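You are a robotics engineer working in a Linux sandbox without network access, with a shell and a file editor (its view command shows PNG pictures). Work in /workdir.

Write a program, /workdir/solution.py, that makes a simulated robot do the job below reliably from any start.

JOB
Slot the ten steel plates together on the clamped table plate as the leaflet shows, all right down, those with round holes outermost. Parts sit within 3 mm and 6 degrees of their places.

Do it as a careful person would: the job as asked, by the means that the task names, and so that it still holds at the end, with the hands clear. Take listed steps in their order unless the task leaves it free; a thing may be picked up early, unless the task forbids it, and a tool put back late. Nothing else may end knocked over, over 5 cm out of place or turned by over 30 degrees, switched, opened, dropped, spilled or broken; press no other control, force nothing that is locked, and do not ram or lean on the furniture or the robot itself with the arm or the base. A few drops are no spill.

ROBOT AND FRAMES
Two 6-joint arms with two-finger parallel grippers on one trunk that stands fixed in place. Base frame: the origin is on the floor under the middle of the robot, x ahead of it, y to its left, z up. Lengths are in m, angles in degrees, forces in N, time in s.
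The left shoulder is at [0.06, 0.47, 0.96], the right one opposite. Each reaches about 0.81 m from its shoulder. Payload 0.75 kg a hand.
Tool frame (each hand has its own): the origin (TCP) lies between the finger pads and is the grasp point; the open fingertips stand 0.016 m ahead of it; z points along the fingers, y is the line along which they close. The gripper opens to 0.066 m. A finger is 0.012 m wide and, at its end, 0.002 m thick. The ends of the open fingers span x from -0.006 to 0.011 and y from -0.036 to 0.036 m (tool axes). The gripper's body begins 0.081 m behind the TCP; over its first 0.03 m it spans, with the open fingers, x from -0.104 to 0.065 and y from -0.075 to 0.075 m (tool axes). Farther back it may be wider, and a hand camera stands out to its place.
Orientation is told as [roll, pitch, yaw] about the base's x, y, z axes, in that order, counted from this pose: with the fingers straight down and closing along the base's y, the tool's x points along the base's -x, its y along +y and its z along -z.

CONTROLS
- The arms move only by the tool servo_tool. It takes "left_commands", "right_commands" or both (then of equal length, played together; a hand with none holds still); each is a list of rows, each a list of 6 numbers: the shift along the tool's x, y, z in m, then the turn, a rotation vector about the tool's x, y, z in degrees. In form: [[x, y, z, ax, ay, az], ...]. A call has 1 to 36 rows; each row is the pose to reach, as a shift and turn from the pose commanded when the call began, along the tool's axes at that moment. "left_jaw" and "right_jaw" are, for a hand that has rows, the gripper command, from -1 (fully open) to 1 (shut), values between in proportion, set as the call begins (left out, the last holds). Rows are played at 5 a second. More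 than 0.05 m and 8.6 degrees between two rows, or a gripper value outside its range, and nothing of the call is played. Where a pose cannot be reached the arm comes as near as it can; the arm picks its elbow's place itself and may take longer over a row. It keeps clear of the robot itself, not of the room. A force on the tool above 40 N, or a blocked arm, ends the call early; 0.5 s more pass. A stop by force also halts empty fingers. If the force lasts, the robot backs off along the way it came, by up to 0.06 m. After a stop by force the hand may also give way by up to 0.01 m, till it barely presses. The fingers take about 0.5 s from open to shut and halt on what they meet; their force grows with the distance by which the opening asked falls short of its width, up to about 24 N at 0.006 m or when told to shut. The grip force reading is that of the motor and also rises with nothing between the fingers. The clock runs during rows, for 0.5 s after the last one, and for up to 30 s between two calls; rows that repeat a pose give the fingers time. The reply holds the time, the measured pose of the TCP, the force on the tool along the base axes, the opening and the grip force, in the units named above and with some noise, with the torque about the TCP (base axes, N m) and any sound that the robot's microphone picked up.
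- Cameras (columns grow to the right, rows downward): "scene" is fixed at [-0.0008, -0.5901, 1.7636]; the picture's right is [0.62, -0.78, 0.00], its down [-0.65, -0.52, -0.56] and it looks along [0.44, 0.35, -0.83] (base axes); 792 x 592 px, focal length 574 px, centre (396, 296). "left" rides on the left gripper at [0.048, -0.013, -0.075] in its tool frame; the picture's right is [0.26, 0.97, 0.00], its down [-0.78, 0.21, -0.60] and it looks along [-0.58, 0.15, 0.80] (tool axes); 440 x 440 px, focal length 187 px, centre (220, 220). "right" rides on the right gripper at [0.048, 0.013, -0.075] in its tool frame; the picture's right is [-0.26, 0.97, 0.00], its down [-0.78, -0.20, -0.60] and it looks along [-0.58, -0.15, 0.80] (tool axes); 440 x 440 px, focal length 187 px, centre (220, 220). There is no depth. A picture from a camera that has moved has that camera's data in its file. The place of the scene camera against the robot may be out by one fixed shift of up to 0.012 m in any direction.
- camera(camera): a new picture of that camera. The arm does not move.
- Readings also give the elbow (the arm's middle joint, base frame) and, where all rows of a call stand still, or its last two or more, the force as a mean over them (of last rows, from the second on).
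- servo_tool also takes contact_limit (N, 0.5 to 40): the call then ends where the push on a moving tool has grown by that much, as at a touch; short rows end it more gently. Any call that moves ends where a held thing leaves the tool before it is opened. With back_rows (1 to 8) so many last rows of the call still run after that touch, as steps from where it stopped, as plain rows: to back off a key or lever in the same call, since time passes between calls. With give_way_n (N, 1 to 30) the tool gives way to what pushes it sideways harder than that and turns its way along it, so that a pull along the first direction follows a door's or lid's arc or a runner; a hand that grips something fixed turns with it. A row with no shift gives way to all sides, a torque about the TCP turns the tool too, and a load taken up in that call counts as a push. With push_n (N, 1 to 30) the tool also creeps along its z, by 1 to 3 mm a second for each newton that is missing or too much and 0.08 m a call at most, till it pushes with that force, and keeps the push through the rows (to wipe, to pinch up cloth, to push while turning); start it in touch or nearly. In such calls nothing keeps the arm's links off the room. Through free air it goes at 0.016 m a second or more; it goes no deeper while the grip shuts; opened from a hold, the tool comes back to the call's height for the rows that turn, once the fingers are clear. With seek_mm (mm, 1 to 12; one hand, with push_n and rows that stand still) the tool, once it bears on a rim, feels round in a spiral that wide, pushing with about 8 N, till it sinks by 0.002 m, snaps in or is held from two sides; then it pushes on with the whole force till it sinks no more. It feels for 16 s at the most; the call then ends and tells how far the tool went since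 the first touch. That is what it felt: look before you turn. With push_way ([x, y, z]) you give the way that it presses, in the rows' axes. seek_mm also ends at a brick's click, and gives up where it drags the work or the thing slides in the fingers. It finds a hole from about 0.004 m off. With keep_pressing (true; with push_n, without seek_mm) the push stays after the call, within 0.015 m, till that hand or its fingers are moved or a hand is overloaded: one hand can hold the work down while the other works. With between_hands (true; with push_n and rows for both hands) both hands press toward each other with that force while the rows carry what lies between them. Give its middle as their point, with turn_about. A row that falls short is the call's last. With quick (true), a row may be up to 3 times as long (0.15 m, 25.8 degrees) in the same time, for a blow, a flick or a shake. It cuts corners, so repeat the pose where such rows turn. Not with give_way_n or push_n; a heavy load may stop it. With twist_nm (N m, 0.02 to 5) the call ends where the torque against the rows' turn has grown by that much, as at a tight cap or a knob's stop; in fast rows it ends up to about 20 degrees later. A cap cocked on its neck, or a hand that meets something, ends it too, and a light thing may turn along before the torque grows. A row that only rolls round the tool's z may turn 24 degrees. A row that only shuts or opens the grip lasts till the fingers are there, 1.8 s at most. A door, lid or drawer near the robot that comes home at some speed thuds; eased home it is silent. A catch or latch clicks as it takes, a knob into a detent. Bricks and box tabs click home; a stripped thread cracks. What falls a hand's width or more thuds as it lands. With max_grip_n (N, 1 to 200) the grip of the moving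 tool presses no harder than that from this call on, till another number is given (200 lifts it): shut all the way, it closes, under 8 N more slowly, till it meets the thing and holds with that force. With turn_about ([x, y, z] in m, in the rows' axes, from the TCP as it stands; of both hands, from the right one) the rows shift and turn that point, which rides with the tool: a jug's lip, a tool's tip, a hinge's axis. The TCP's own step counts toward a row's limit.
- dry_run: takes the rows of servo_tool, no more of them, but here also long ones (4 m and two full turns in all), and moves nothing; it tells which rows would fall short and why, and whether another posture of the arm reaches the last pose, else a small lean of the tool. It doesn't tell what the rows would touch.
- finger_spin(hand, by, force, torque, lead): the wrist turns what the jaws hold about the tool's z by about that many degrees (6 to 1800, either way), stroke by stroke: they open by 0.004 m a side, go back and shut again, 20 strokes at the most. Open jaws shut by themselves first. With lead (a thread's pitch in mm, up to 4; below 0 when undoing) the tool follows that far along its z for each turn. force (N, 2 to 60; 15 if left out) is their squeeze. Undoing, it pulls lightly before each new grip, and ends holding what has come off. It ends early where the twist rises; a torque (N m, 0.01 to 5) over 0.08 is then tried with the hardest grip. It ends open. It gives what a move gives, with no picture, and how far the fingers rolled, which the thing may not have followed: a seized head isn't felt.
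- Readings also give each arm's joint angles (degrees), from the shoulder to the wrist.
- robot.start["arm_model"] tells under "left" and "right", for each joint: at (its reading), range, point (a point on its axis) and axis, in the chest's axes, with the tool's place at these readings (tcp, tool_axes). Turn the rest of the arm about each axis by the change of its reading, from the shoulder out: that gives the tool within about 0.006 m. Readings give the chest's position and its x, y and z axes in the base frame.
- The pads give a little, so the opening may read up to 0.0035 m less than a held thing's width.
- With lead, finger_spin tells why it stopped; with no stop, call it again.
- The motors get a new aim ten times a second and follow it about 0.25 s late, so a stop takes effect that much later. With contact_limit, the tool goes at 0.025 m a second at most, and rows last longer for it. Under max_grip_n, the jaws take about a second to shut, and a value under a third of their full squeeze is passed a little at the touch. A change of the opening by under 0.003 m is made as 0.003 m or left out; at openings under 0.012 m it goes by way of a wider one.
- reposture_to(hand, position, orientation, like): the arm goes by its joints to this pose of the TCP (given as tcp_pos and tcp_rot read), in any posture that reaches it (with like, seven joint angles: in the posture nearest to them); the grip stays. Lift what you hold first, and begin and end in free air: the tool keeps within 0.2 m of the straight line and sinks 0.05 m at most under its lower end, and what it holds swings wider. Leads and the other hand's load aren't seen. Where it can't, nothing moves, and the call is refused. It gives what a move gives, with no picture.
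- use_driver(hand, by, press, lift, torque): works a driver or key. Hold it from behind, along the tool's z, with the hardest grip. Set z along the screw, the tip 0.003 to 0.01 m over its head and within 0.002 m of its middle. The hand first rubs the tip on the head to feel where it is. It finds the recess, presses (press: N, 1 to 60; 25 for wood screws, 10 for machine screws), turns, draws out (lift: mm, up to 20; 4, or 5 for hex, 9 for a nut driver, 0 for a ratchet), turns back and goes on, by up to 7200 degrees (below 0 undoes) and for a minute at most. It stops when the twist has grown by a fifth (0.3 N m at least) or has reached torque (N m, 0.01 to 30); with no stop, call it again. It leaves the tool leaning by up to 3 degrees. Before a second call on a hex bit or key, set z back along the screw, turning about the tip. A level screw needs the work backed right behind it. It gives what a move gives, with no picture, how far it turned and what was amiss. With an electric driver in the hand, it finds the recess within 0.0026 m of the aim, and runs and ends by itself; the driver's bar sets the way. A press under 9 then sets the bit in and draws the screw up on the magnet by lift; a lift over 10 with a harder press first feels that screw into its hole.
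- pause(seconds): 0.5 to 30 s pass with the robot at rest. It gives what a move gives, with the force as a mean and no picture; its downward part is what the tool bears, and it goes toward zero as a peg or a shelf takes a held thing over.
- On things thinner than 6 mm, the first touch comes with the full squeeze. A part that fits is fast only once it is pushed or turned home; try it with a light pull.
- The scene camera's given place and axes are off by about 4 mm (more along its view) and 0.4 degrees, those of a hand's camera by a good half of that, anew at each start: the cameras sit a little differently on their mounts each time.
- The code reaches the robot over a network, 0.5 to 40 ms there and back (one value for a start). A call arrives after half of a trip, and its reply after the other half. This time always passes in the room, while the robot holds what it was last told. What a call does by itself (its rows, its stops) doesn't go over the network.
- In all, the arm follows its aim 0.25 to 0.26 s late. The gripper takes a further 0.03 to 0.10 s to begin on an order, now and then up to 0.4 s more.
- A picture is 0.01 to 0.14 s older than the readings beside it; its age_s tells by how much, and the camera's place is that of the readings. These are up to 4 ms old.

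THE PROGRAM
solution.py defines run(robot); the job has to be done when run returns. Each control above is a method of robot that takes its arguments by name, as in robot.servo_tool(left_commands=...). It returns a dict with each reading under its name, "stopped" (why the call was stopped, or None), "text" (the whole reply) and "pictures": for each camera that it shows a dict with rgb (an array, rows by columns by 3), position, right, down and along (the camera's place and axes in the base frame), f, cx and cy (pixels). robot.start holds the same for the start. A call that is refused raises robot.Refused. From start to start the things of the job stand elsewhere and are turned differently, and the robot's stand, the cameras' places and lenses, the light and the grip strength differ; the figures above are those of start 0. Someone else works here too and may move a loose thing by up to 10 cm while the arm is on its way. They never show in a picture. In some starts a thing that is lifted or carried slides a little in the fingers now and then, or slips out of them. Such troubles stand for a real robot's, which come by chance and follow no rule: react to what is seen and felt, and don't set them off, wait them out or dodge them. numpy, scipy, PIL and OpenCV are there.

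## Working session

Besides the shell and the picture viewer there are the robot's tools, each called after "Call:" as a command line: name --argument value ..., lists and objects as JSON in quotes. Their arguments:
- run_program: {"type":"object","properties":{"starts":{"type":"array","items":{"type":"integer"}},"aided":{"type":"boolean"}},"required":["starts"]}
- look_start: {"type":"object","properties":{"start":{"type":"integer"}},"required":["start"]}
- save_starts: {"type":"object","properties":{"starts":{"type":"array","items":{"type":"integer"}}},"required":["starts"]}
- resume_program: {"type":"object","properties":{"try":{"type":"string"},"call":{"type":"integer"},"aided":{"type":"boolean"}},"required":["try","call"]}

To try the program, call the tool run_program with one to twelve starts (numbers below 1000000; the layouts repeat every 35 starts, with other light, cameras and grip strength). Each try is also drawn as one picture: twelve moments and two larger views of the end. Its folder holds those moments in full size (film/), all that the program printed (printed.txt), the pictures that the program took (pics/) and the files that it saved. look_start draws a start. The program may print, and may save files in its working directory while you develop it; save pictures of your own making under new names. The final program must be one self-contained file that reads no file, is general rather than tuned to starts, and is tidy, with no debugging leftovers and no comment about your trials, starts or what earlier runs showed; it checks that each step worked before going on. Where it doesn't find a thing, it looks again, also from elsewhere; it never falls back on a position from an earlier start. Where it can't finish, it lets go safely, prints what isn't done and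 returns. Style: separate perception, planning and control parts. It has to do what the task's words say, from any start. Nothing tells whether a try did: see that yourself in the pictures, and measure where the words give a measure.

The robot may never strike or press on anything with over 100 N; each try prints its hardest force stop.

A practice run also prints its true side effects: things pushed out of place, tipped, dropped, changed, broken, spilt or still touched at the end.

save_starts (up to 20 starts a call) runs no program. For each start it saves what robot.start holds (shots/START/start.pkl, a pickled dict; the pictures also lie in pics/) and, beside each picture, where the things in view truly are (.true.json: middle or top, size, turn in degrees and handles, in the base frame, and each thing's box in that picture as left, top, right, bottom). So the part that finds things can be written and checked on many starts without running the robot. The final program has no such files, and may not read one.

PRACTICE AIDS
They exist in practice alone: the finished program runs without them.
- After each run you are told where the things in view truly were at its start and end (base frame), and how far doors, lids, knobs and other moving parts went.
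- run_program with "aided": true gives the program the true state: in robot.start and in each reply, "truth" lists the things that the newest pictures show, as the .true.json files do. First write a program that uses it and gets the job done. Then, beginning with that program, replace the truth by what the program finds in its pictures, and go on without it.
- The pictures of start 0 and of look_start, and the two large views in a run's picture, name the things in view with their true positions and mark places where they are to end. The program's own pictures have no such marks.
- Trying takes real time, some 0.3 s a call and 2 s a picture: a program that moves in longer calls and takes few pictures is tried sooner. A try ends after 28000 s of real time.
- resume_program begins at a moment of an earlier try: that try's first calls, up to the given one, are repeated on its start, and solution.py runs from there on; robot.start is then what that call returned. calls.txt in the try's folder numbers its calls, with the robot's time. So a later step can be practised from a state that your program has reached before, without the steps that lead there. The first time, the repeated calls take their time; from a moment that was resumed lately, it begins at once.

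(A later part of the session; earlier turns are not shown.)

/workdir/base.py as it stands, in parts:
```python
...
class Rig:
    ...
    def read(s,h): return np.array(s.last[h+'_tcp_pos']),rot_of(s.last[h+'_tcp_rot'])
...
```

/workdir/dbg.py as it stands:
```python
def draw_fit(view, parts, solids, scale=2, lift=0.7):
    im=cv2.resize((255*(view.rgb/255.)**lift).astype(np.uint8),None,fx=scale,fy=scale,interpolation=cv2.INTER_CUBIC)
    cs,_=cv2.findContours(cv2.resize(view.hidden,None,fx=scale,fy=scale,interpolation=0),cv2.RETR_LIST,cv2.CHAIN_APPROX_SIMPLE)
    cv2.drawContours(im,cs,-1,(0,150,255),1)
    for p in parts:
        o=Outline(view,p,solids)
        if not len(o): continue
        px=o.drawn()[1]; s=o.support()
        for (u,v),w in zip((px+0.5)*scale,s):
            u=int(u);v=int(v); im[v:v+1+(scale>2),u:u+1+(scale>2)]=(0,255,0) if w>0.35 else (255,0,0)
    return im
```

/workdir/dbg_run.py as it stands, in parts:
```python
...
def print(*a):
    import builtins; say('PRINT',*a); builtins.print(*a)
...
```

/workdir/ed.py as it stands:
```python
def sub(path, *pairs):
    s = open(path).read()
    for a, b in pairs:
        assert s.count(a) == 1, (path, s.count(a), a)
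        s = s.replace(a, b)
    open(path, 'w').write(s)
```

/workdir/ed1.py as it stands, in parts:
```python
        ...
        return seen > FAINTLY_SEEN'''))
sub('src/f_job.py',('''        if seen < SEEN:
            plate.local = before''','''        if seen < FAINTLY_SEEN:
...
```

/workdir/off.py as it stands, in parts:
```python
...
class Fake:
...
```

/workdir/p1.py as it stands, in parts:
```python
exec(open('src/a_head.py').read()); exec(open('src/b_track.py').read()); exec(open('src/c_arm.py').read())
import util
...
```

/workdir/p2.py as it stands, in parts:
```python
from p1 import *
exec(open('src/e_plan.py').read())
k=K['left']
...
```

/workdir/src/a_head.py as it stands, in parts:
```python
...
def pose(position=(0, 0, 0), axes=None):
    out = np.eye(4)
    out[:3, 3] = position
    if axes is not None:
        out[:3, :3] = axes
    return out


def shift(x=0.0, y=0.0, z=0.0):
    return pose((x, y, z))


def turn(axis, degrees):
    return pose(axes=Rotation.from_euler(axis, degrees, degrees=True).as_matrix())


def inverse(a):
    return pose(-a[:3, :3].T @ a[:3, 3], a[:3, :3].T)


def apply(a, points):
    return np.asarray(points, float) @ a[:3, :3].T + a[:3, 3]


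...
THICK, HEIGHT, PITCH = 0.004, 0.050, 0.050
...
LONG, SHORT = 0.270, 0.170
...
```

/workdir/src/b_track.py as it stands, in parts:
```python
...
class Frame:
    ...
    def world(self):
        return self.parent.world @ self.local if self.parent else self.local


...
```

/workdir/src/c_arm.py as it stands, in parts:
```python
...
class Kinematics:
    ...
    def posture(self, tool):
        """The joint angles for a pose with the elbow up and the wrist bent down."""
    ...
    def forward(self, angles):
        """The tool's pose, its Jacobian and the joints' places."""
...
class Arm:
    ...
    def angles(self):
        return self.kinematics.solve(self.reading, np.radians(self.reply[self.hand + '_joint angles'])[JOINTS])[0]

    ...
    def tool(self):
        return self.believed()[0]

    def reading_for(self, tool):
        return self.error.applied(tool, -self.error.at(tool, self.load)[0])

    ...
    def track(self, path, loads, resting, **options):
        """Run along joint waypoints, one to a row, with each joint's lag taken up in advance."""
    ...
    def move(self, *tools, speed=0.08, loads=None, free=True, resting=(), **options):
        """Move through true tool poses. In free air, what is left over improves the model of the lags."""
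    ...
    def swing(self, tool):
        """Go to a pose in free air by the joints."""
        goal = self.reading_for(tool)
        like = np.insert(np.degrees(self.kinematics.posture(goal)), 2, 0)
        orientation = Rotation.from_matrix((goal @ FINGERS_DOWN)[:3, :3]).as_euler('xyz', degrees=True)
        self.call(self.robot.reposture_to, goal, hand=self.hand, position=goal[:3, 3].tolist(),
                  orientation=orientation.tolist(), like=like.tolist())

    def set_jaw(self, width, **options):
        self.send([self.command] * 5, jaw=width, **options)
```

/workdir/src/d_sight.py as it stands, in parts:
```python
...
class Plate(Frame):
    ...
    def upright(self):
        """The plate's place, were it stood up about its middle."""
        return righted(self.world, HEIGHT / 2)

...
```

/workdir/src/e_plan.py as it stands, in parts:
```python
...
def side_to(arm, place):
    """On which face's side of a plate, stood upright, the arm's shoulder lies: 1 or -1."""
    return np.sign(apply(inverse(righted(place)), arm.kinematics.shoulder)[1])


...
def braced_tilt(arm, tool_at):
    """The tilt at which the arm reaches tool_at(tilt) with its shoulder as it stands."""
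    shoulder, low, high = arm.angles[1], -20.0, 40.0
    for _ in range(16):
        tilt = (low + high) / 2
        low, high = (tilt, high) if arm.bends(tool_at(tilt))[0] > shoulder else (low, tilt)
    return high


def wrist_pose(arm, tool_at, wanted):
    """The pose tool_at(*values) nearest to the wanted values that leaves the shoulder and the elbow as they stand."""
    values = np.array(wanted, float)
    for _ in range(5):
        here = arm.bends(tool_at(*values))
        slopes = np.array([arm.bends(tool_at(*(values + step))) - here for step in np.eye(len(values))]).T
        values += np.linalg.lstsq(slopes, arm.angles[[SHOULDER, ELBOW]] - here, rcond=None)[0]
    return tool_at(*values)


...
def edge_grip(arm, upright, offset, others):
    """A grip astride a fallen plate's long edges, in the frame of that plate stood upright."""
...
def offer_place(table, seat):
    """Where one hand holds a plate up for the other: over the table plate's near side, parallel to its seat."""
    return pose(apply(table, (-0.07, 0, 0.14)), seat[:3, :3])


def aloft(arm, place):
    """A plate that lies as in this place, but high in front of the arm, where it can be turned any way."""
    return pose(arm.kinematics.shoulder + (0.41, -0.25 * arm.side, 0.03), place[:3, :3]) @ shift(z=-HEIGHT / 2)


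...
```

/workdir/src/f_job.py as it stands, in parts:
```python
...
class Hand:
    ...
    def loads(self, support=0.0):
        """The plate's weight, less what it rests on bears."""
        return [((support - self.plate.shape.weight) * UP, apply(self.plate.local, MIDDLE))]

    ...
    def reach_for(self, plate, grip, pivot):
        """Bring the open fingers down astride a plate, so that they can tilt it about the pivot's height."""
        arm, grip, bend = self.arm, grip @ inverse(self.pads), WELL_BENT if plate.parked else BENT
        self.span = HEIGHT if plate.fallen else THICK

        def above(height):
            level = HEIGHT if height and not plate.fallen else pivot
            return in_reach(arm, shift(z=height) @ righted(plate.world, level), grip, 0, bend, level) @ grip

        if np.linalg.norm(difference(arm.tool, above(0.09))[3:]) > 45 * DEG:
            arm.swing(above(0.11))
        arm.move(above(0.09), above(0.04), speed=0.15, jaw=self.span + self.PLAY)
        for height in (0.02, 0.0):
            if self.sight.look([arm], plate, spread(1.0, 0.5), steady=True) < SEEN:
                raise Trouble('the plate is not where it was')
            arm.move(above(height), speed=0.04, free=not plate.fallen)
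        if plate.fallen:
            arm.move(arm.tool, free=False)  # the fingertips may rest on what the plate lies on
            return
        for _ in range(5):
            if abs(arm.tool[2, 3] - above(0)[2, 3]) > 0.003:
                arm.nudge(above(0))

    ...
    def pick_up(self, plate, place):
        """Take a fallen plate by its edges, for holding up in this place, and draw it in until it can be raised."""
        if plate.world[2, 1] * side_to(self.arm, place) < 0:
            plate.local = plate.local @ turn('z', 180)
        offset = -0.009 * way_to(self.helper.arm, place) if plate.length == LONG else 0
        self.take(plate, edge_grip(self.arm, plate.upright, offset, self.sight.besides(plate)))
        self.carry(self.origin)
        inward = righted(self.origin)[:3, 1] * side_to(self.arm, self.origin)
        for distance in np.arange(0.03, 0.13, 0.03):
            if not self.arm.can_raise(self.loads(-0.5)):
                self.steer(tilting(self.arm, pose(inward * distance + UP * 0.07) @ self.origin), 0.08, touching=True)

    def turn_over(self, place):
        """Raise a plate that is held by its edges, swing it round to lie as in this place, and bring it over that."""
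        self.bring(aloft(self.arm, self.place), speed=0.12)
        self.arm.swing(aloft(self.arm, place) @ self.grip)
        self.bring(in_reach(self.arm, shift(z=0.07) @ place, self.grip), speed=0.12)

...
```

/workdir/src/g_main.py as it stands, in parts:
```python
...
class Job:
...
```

```bash
cd /workdir; for n in 5 3 6; do echo == $n; sed -n '/> pick_up/,/> take_stock/p' runs/036_start$n/log.txt | head -22 | grep -v "surprise" | sed 's/off \[.*ERR/ERR/' | cut -c1-150; done; echo == 7; grep -n "INJECT\|pick_up\|take_over\|PRINT\|real time" runs/036_start7/log.txt | cut -c1-100 | tail -8
```

```text
== 5
> pick_up c254
> reach_for c254
   go l [-0.9 -0.6 -4.8  0.1  0.2  0. ] q [ 16.  62.  36.  -4.  79. -75.] F [-13.9, 4.7, 2.0] w 0.0657
      plate moved [-0.7  0.1 -1.1 -0.   1.8 -0. ] sup [0.68] ERR [2.1 1.2 0.7] yaw -0.4 tilt 90.2/90
   go l [ 3.   0.6  1.3 -0.2 -0.4  0.1] q [ 16.  64.  35.  -3.  79. -73.] F [3.2, -1.3, 2.8] w 0.0657
      plate moved [-0.7 -0.2 -1.6 -0.   0.4 -0.1] sup [0.68] ERR [0.5 0.6 0.5] yaw -0.0 tilt 90.1/90
   go l [-0.3 -0.1 -1.2  0.1  0.2 -0.1] q [ 16.  66.  36.  -3.  77. -73.] F [3.1, -0.1, 2.9] w 0.0657
   go l [ 1.1 -1.3 -3.5 -0.1 -0.1 -0.1] q [ 16.  67.  35.  -3.  77. -73.] F [-8.2, 2.2, 1.5] w 0.0657
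> close_on c261
#64 c263 GLANCE [-0.  -0.2  0.1 -0.  -0.2  0. ] sup 0.72
> carry c263
   go l [ 1.   0.   3.3  0.2 -0.5 -0. ] q [ 16.  66.  30.  -3.  84. -73.] F [-4.4, 1.7, -7.9] w 0.0473
   go l [ 0.8  2.2  5.2  0.1 -0.5  0.2] q [ 16.  65.  25.  -3.  91. -73.] F [-4.2, 1.4, -8.0] w 0.0473
   go l [-2.7  0.5 -7.1  0.3  0.8  0.1] q [ 16.  65.  27.  -3.  89. -73.] F [-7.6, 2.1, -5.2] w 0.0473
   go l [ 1.8  1.2  6.7 -0.1 -0.4  0.2] q [ 16.  65.  24.  -3.  91. -73.] F [-4.6, 0.9, -8.0] w 0.0473
   go l [-1.1  0.4 -0.5  0.2  0.4  0.2] q [ 16.  65.  26.  -1.  98. -73.] F [-11.0, 2.9, -3.0] w 0.0473
   go l [-0.9  0.2 -3.1  0.1  0.5  0.2] q [ 16.  66.  28.   2. 104. -72.] F [8.5, -2.5, -2.7] w 0.0473
PRINT Looking again, since the left arm does not reach that far
> take_stock c269
> pick_up c307
== 3
> pick_up c179
> reach_for c179
   go l [ 1.2 -0.4  4.4  0.2 -0.2  0.1] q [ 24.  30. 101.  -3.  47. -62.] F [1.8, -0.7, 3.6] w 0.0657
      plate moved [-0.   0.2  0.  -0.1 -0.1 -0. ] sup [0.63] ERR [-0.3  0.7  0.2] yaw -0.5 tilt 90.2/90
   go l [ 0.  -1.2 -0.4  0.3  0.2  0.2] q [ 24.  33. 102.  -1.  43. -65.] F [0.5, -0.8, 3.8] w 0.0657
      plate moved [ 0.2 -0.1 -0.  -0.   0.  -0. ] sup [0.66] ERR [-0.3  0.5  0.1] yaw -0.5 tilt 90.1/90
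   go l [ 1.2 -0.9  9.   0.1 -0.2  0.1] q [ 24.  35. 102.  -1.  40. -65.] F [-8.1, 2.4, 22.8] w 0.0639
   go l [-0.1  0.1  0.  -0.  -0.   0. ] q [ 24.  35. 102.  -1.  40. -65.] F [-7.4, 0.9, 21.4] w 0.0639
> close_on c186
#51 c188 GLANCE [-0.2 -0.6  0.1 -0.1 -0.1  0.1] sup 0.63
> carry c188
   go l [ 0.1  1.1 -2.9 -0.3  0.1 -0.1] q [ 24.  31. 102.  -1.  45. -65.] F [0.5, -1.4, -11.2] w 0.0496
   go l [-0.1  0.7 -1.2 -0.   0.1 -0.2] q [ 24.  23.  99.  -1.  55. -65.] F [1.8, 0.2, -10.1] w 0.0496
   go l [-0.3 -0.4 -0.9 -0.   0.1 -0.1] q [ 24.  23.  99.  -2.  55. -64.] F [9.4, -3.4, -8.7] w 0.0496
> offer c191
#52 c192 GLANCE [-0.1  0.1  0.1  0.2 -0.   0.1] sup 0.72
> turn_over c192
   go l [-0.5  0.3 -0.8 -0.1 -0.  -0.2] q [ 33.  25.  62.  -2.  91. -56.] F [-11.4, 8.8, -9.3] w 0.0496
PRINT Once more, since a move of the left arm was refused: it found no way there; nothing moved
> offer c193
== 6
> pick_up c219
> reach_for c219
   go l [-0.6  0.8 -0.7  0.2  0.1 -0.1] q [ 18.  52.  55.   1.  76. -68.] F [-3.4, 0.4, 2.0] w 0.066
      plate moved [-0.4 -0.2 -0.2  0.1 -0.1 -0. ] sup [0.5] ERR [0.8 0.7 1. ] yaw -0.0 tilt 89.1/90
   go l [ 0.9 -0.4  1.5  0.  -0.3 -0.2] q [ 19.  52.  59.  -2.  71. -66.] F [16.0, -4.7, -2.7] w 0.066
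      plate moved [-0.1 -0.6  0.1  0.2  0.1  0.2] sup [0.51] ERR [0.7 0.7 0.3] yaw 0.1 tilt 89.2/90
   go l [ 0.6  0.7  0.6  0.3 -0.3 -0.2] q [ 18.  54.  60.  -2.  68. -65.] F [3.5, -2.3, 3.6] w 0.066
   go l [-0.6  1.7 -2.6  0.4  0.2 -0.1] q [ 18.  54.  60.  -2.  68. -65.] F [0.7, -0.3, 2.3] w 0.066
> close_on c226
#62 c228 GLANCE [-0.1 -0.   0.1  0.1 -0.   0.2] sup 0.57
> carry c228
   go l [-0.6  1.  -0.1  0.4 -0.3  0.4] q [ 18.  51.  59.  -2.  71. -65.] F [-1.4, 0.0, -9.8] w 0.0498
   go l [ 0.   0.2  0.1  0.2 -0.  -0. ] q [ 18.  48.  56.  -2.  78. -66.] F [-2.1, -0.3, -9.4] w 0.0498
   go l [ 0.2  0.8 -0.6 -0.  -0.1  0. ] q [ 18.  48.  56.  -2.  78. -66.] F [-11.3, 3.3, -3.1] w 0.0498
> offer c231
#63 c232 GLANCE [-0.   0.2  0.1  1.1 -0.1  0.1] sup 0.63
> turn_over c232
   go l [-0.4  0.4  1.3  0.1 -0.5 -0.4] q [ 33.  27.  63.  -1.  92. -53.] F [-0.9, 0.1, -9.6] w 0.0498
PRINT Once more, since a move of the left arm was refused: it found no way there; nothing moved
> offer c233
== 7
413:PRINT Once more, since a move of the left arm was refused: it found no way there; nothing moved
438:> take_over c349
795:INJECT topple 9 -1
799:PRINT Looking again, since injected drop
823:> pick_up c687
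862:> take_over c717
904:PRINT All ten plates are slotted in and right down.
905:real time 1422
```

```bash
cd /workdir; python3 - <<'E'
exec(open('ed.py').read())
sub('src/c_arm.py',
('''    def set_jaw(self''','''    def wheel(self, tool):
        """Go to a far-turned pose with all joints turning evenly and bearing their loads."""
        self.track(list(np.linspace(self.angles, self.kinematics.posture(self.reading_for(tool)), 32)), self.loads, ())

    def set_jaw(self'''))
sub('src/f_job.py',
('self.arm.swing(aloft(','self.arm.wheel(aloft('),
('its edges, swing it round','its edges, wheel it round'),
('''        if plate.fallen:
            arm.move(arm.tool, free=False)  # the fingertips may rest on what the plate lies on
            return
        for _ in range(5):
            if abs(arm.tool[2, 3] - above(0)[2, 3]) > 0.003:
''','''        for _ in range(5):
            if abs(arm.tool[2, 3] - above(0)[2, 3]) > 0.003 and not plate.fallen:
'''),
('np.arange(0.03, 0.13, 0.03)','np.arange(0.03, 0.16, 0.03)'))
sub('src/e_plan.py',('arm.angles[1], -20.0, 40.0','arm.angles[1], -35.0, 40.0'))
E
cat > t29.py <<'E'
exec(open('off.py').read())
job=Job(Fake(0)); L,R=[h.arm for h in job.hands]
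table=pose((0.58,0.005,0.754))
for arm,length,yaw,c in ((L,LONG,90,(0.58,0.31,0.762)),(R,SHORT,0,(0.58,-0.3,0.762)),(R,SHORT,0,(0.58,-0.1,0.806)),(L,SHORT,0,(0.58,0.11,0.806))):
  for dy in (0,30,-30):
    for way in (90,-90):
        p=Plate(pose(c)@turn('z',yaw+dy)@turn('x',way)@shift(z=-HEIGHT/2),length); place=offer_place(table,table@turn('z',yaw))
        if p.world[2,1]*side_to(arm,place)<0: p.local=p.local@turn('z',180)
        try: grip=inverse(p.world)@p.upright@edge_grip(arm,p.upright,0,[])
        except Trouble: print('no'); continue
        q0,q1,q2=[arm.kinematics.posture(x@grip) for x in (aloft(arm,p.world),aloft(arm,place),place)]
        zs=[];ds=[];ys=[]
        for q in np.linspace(q0,q1,20):
            T,_,pts=arm.kinematics.forward(q); P=apply(T@inverse(grip),p.shape.points[::30]); zs.append(P[:,2].min()); ys.append([P[:,0].min(),P[:,0].max(),(P[:,1]*arm.side).min()])
            ds.append(cKDTree(np.linspace(pts[2],pts[4],20)).query(P)[0].min())
        ys=np.array(ys)
        print(arm.hand,length,dy,way,np.degrees(q0).round(0),np.degrees(q1).round(0),np.degrees(q2).round(0),'z %.2f arm %.2f x %.2f %.2f y %.2f'%(min(zs),min(ds),ys[:,0].min(),ys[:,1].max(),ys[:,2].min()))
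E
python3 t29.py; awk 'length>120{print FILENAME": "FNR}' src/*.py; sed -n 823,880p runs/036_start7/log.txt | sed 's/off \[.*ERR/ERR/' | cut -c1-130 | grep -v surprise | sed -n 14,45p
```

```text
left 0.27 0 90 [ 32.  25.  67.  -1.  89. -58.] [  51.   17.  126. -122.   68.   59.] [  62.   55.   69. -105.   68.   37.] z 0.90 arm 0.20 x 0.41 0.59 y 0.08
left 0.27 0 -90 [ 32.  25.  67.  -1.  89. -58.] [  50.   16.  127. -125.   67. -119.] [  62.   53.   72. -108.   67. -141.] z 0.87 arm 0.20 x 0.40 0.59 y 0.08
left 0.27 30 90 [ 32.  26.  66.  -0.  89. -28.] [  51.   17.  126. -122.   68.   59.] [  62.   55.   69. -105.   68.   37.] z 0.92 arm 0.20 x 0.37 0.60 y 0.08
left 0.27 30 -90 [ 32.  26.  66.  -0.  89. -28.] [  50.   16.  127. -125.   67. -119.] [  62.   53.   72. -108.   67. -141.] z 0.86 arm 0.20 x 0.38 0.58 y 0.08
left 0.27 -30 90 [31. 25. 67.  1. 88. 91.] [  50.   16.  127. -125.   67. -119.] [  62.   53.   72. -108.   67. -141.] z 0.86 arm 0.20 x 0.34 0.61 y 0.08
left 0.27 -30 -90 [31. 25. 67.  1. 88. 91.] [  51.   17.  126. -122.   68.   59.] [  62.   55.   69. -105.   68.   37.] z 0.87 arm 0.20 x 0.37 0.60 y 0.08
right 0.17 0 90 [31. 26. 66.  1. 89. 31.] [  6.  28. 106.  95.  85. 136.] [ 31.  53.  72. 110.  64. 140.] z 0.89 arm 0.20 x 0.35 0.55 y 0.12
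right 0.17 0 -90 [31. 26. 66.  1. 89. 31.] [  6.  29. 104.  93.  86. -43.] [ 31.  54.  69. 108.  66. -38.] z 0.91 arm 0.20 x 0.33 0.55 y 0.15
right 0.17 30 90 [31. 26. 66.  0. 89.  1.] [  6.  28. 106.  95.  85. 136.] [ 31.  53.  72. 110.  64. 140.] z 0.88 arm 0.20 x 0.34 0.55 y 0.13
right 0.17 30 -90 [31. 26. 66.  0. 89.  1.] [  6.  29. 104.  93.  86. -43.] [ 31.  54.  69. 108.  66. -38.] z 0.92 arm 0.20 x 0.33 0.55 y 0.14
right 0.17 -30 90 [31. 25. 67.  1. 89. 61.] [  6.  28. 106.  95.  85. 136.] [ 31.  53.  72. 110.  64. 140.] z 0.89 arm 0.20 x 0.35 0.56 y 0.12
right 0.17 -30 -90 [31. 25. 67.  1. 89. 61.] [  6.  29. 104.  93.  86. -43.] [ 31.  54.  69. 108.  66. -38.] z 0.90 arm 0.20 x 0.33 0.56 y 0.16
right 0.17 0 90 [  34.   18.   79.   -7.   73. -144.] [  6.  34.  94.  86.  95. -38.] [ 29.  62.  54.  98.  75. -27.] z 0.86 arm 0.20 x 0.35 0.55 y 0.14
right 0.17 0 -90 [  34.   18.   79.   -7.   73. -144.] [  8.  23. 115. 105.  77. 130.] [ 34.  48.  82. 124.  57. 129.] z 0.89 arm 0.20 x 0.31 0.55 y 0.12
no
no
right 0.17 -30 90 [31. 25. 67.  1. 89. 61.] [  6.  28. 106.  95.  85. 136.] [ 31.  53.  72. 110.  64. 140.] z 0.89 arm 0.20 x 0.35 0.56 y 0.12
right 0.17 -30 -90 [31. 25. 67.  1. 89. 61.] [  6.  29. 104.  93.  86. -43.] [ 31.  54.  69. 108.  66. -38.] z 0.90 arm 0.20 x 0.33 0.56 y 0.16
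left 0.17 0 90 [  34.   18.   79.   -7.   73. -144.] [  8.  23. 115. 105.  77. 130.] [ 33.  48.  84. 123.  58. 129.] z 0.89 arm 0.20 x 0.31 0.55 y 0.13
left 0.17 0 -90 [  34.   18.   79.   -7.   73. -144.] [  6.  34.  94.  86.  95. -38.] [ 28.  61.  56.  97.  76. -28.] z 0.87 arm 0.20 x 0.35 0.55 y 0.14
left 0.17 30 90 [31. 25. 67.  1. 89. 61.] [  6.  29. 104.  93.  86. -43.] [ 30.  53.  71. 107.  67. -39.] z 0.90 arm 0.20 x 0.33 0.56 y 0.15
left 0.17 30 -90 [31. 25. 67.  1. 89. 61.] [  6.  28. 106.  95.  85. 136.] [ 30.  52.  74. 110.  65. 139.] z 0.89 arm 0.20 x 0.35 0.56 y 0.12
no
no
   go r [-0.  -0.5  0.9 -0.1  0.3 -0.1] q [23. 54. 43.  1. 86. 30.] F [10.1, 3.9, -4.7] w 0.0494
> offer c698
#196 c699 GLANCE [-0.2  0.1  0.  -0.4  0.  -0.1] sup 0.61
> turn_over c699
   go r [ 0.3 -0.6  1.9  0.3 -0.1  0.1] q [30. 27. 62.  2. 94. 38.] F [14.5, 8.4, 0.5] w 0.0494
   go r [-0.7  3.5  0.2  0.5  0.2  0.5] q [ 31.  46.  71. 106.  63. -28.] F [-9.4, -6.8, 0.7] w 0.0494
   go r [-0.7  1.  -0.4  0.3 -0.4  0.4] q [ 31.  54.  71. 109.  66. -37.] F [-12.6, -6.8, 1.5] w 0.0494
      plate moved [-0.1 -1.6 -7.1 -2.1 -0.2 -3.8] sup [0.75] ERR [ 0.2  0.4 -0.5] yaw -0.5 tilt 1.8/2
   go r [-1.7  0.5 -0.8 -0.3  0.2  0.3] q [ 30.  56.  67. 107.  70. -33.] F [-13.0, -6.8, 1.0] w 0.0494
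      plate moved [ 0.5  1.9  0.6  0.2 -0.5  0. ] sup [0.69] ERR [-0.5  0.3 -0.3] yaw 0.3 tilt 0.4/0
   go r [ 0.1 -0.7  2.   0.1 -0.2  0.2] q [ 30.  56.  67. 107.  70. -33.] F [14.0, 9.0, -9.9] w 0.0494
      plate moved [0.1 0.1 0.4 0.1 0.  0. ] sup [0.73] ERR [ 0.1  0.4 -0.6] yaw 0.2 tilt 0.3/1
> reach_for c710
   go l [-0.8 -0.3 -2.5  0.1 -0.  -0.3] q [  60.   41.   54.  -40.   68. -112.] F [-2.7, 5.5, -0.2] w 0.0203
      plate moved [ 0.  -0.1  0.1  0.2 -0.  -0.1] sup [0.69] ERR [-0.9  1.2 -0.5] yaw 0.2 tilt 0.4/1
   go l [-0.7  0.5 -2.   0.1  0.1 -0.2] q [  60.   41.   56.  -41.   66. -110.] F [-3.7, 5.2, 0.6] w 0.0203
      plate moved [ 0.2 -0.1  0.4 -0.  -0.1 -0. ] sup [0.69] ERR [-0.7  1.1 -0.1] yaw 0.1 tilt 0.5/1
   go l [-1.   1.  -1.   0.2  0.4 -0.2] q [  60.   42.   58.  -41.   63. -108.] F [1.3, -3.8, 4.4] w 0.0203
> close_on c716
> take_over c717
   go l [ 0.7 -0.5  0.2  0.1 -0.1 -0.2] q [  60.   42.   58.  -41.   63. -108.] F [-3.9, 4.6, 1.0] w 0.0036
   go r [-0.2 -0.4  4.2  0.6  0.2  0.2] q [ 30.  56.  67. 107.  71. -33.] F [4.1, 3.3, -3.7] w 0.066
   go r [-0.3  0.6 -1.5 -0.   0.2  0. ] q [ 23.  52.  76. 104.  78. -36.] F [12.4, 6.0, -6.6] w 0.066
#202 c722 GLANCE [ 0.  -0.1  0.   0.1 -0.  -0.4] sup 0.60
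> carry c722
   go l [ 0.6  0.4  0.9  0.2 -0.1  0. ] q [ 59.  42.  69. -45.  50. -96.] F [3.5, -6.6, -0.2] w 0.0036
   go l [ 1.1  0.8  1.   0.1 -0.1 -0. ] q [ 59.  42.  70. -45.  49. -96.] F [2.8, -5.3, 0.2] w 0.0036
   go l [ 0.1 -0.2  2.  -0.2 -0.3  0.2] q [  45.   34.   84.  -48.   41. -104.] F [10.9, -11.4, -0.2] w 0.0036
      plate moved [-0.5 -0.2  1.1  0.1  0.7 -0.4] sup [0.69 0.7 ] ERR [-0.2 -0.   0.8] yaw 0.5 tilt 0.2/0
> slot_in c728
> pass_level c728
   go l [-0.1  1.1 -1.9  0.2  0.4  0.2] q [  45.   37.   85.  -52.   38. -100.] F [-0.9, 0.1, 1.0] w 0.0036
```

```bash
cd /workdir && ls && cat mk.sh && cat inj_plan.py | head -30 && wc -l src/* && ls runs | tail -20
```

```text
__pycache__
an10.py
an11.py
an12.py
an13.py
an14.sh
an15.py
an16.py
an17.py
an18.py
an19.py
an20.py
an21.py
an22.py
an23.py
an24.py
an3.py
an4.py
an5.py
an6.py
an7.py
an8.py
an9.py
base.py
dbg.py
dbg_run.py
ed.py
ed1.py
exp1.py
exp10.py
exp2.py
exp3.py
exp4.py
exp5.py
exp6.py
exp7.py
exp8.py
exp9.py
exp_common.py
fit1.py
fit2.py
inj.py
inj3.py
inj4.py
inj5.py
inj_plan.py
inj_resume.py
lay.py
log.txt
m1.py
mk.sh
mont.py
o1.txt
o2.txt
off.py
p1.py
p2.py
p3.py
pics
plan.py
rows.pkl
runs
shots
solution.py
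src
src_v13
src_v15
src_v22
src_v24
src_v25
src_v28
src_v31
src_v32
src_v33
start0
t1.py
t10.py
t11.py
t12.py
t13.py
t14.py
t15.py
t16.py
t17.py
t18.py
t19.py
t2.py
t20.py
t21.py
t22.py
t23.py
t24.py
t25.py
t26.py
t27.py
t28.py
t29.py
t3.py
t4.py
t5.py
t6.py
t7.py
t8.py
t9.py
util.py
v
#!/bin/bash
if [ "$1" = final ]; then cat src/[a-g]_*.py > solution.py; else cat src/[a-g]_*.py dbg.py dbg_run.py "$@" > solution.py; fi
python3 -m pyflakes solution.py 2>/dev/null | head
python3 -c "import runpy; runpy.run_path('solution.py')['run']; print('imports')"
PLAN={(0.3458, 0.6944, 1.0085, 0.3623, -0.209, 0.9837): {1: 1, 'stop': 2}, (0.2766, 0.0869, 1.0775, 0.3059, -0.7391, 1.0386): {2: -1, 4: 1, 'stop': 5}, (0.3405, 0.0986, 1.0229, 0.3039, -0.7377, 0.9784): {2: 1, 'stop': 4}, (0.2803, 0.0742, 1.073, 0.3084, -0.1753, 1.085): {3: 1, 9: -1, 'stop': 10}}
   201 src/a_head.py
   281 src/b_track.py
   301 src/c_arm.py
   390 src/d_sight.py
   220 src/e_plan.py
   446 src/f_job.py
   285 src/g_main.py
  2124 total
032_start29
032_start33
032_start43
032_start44
032_start45
032_start46
032_start47
032_start48
032_start49
032_start9
033_start49
034_start1
034_start2
034_start3
034_start4
035_start2
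036_start3
036_start5
036_start6
036_start7
```

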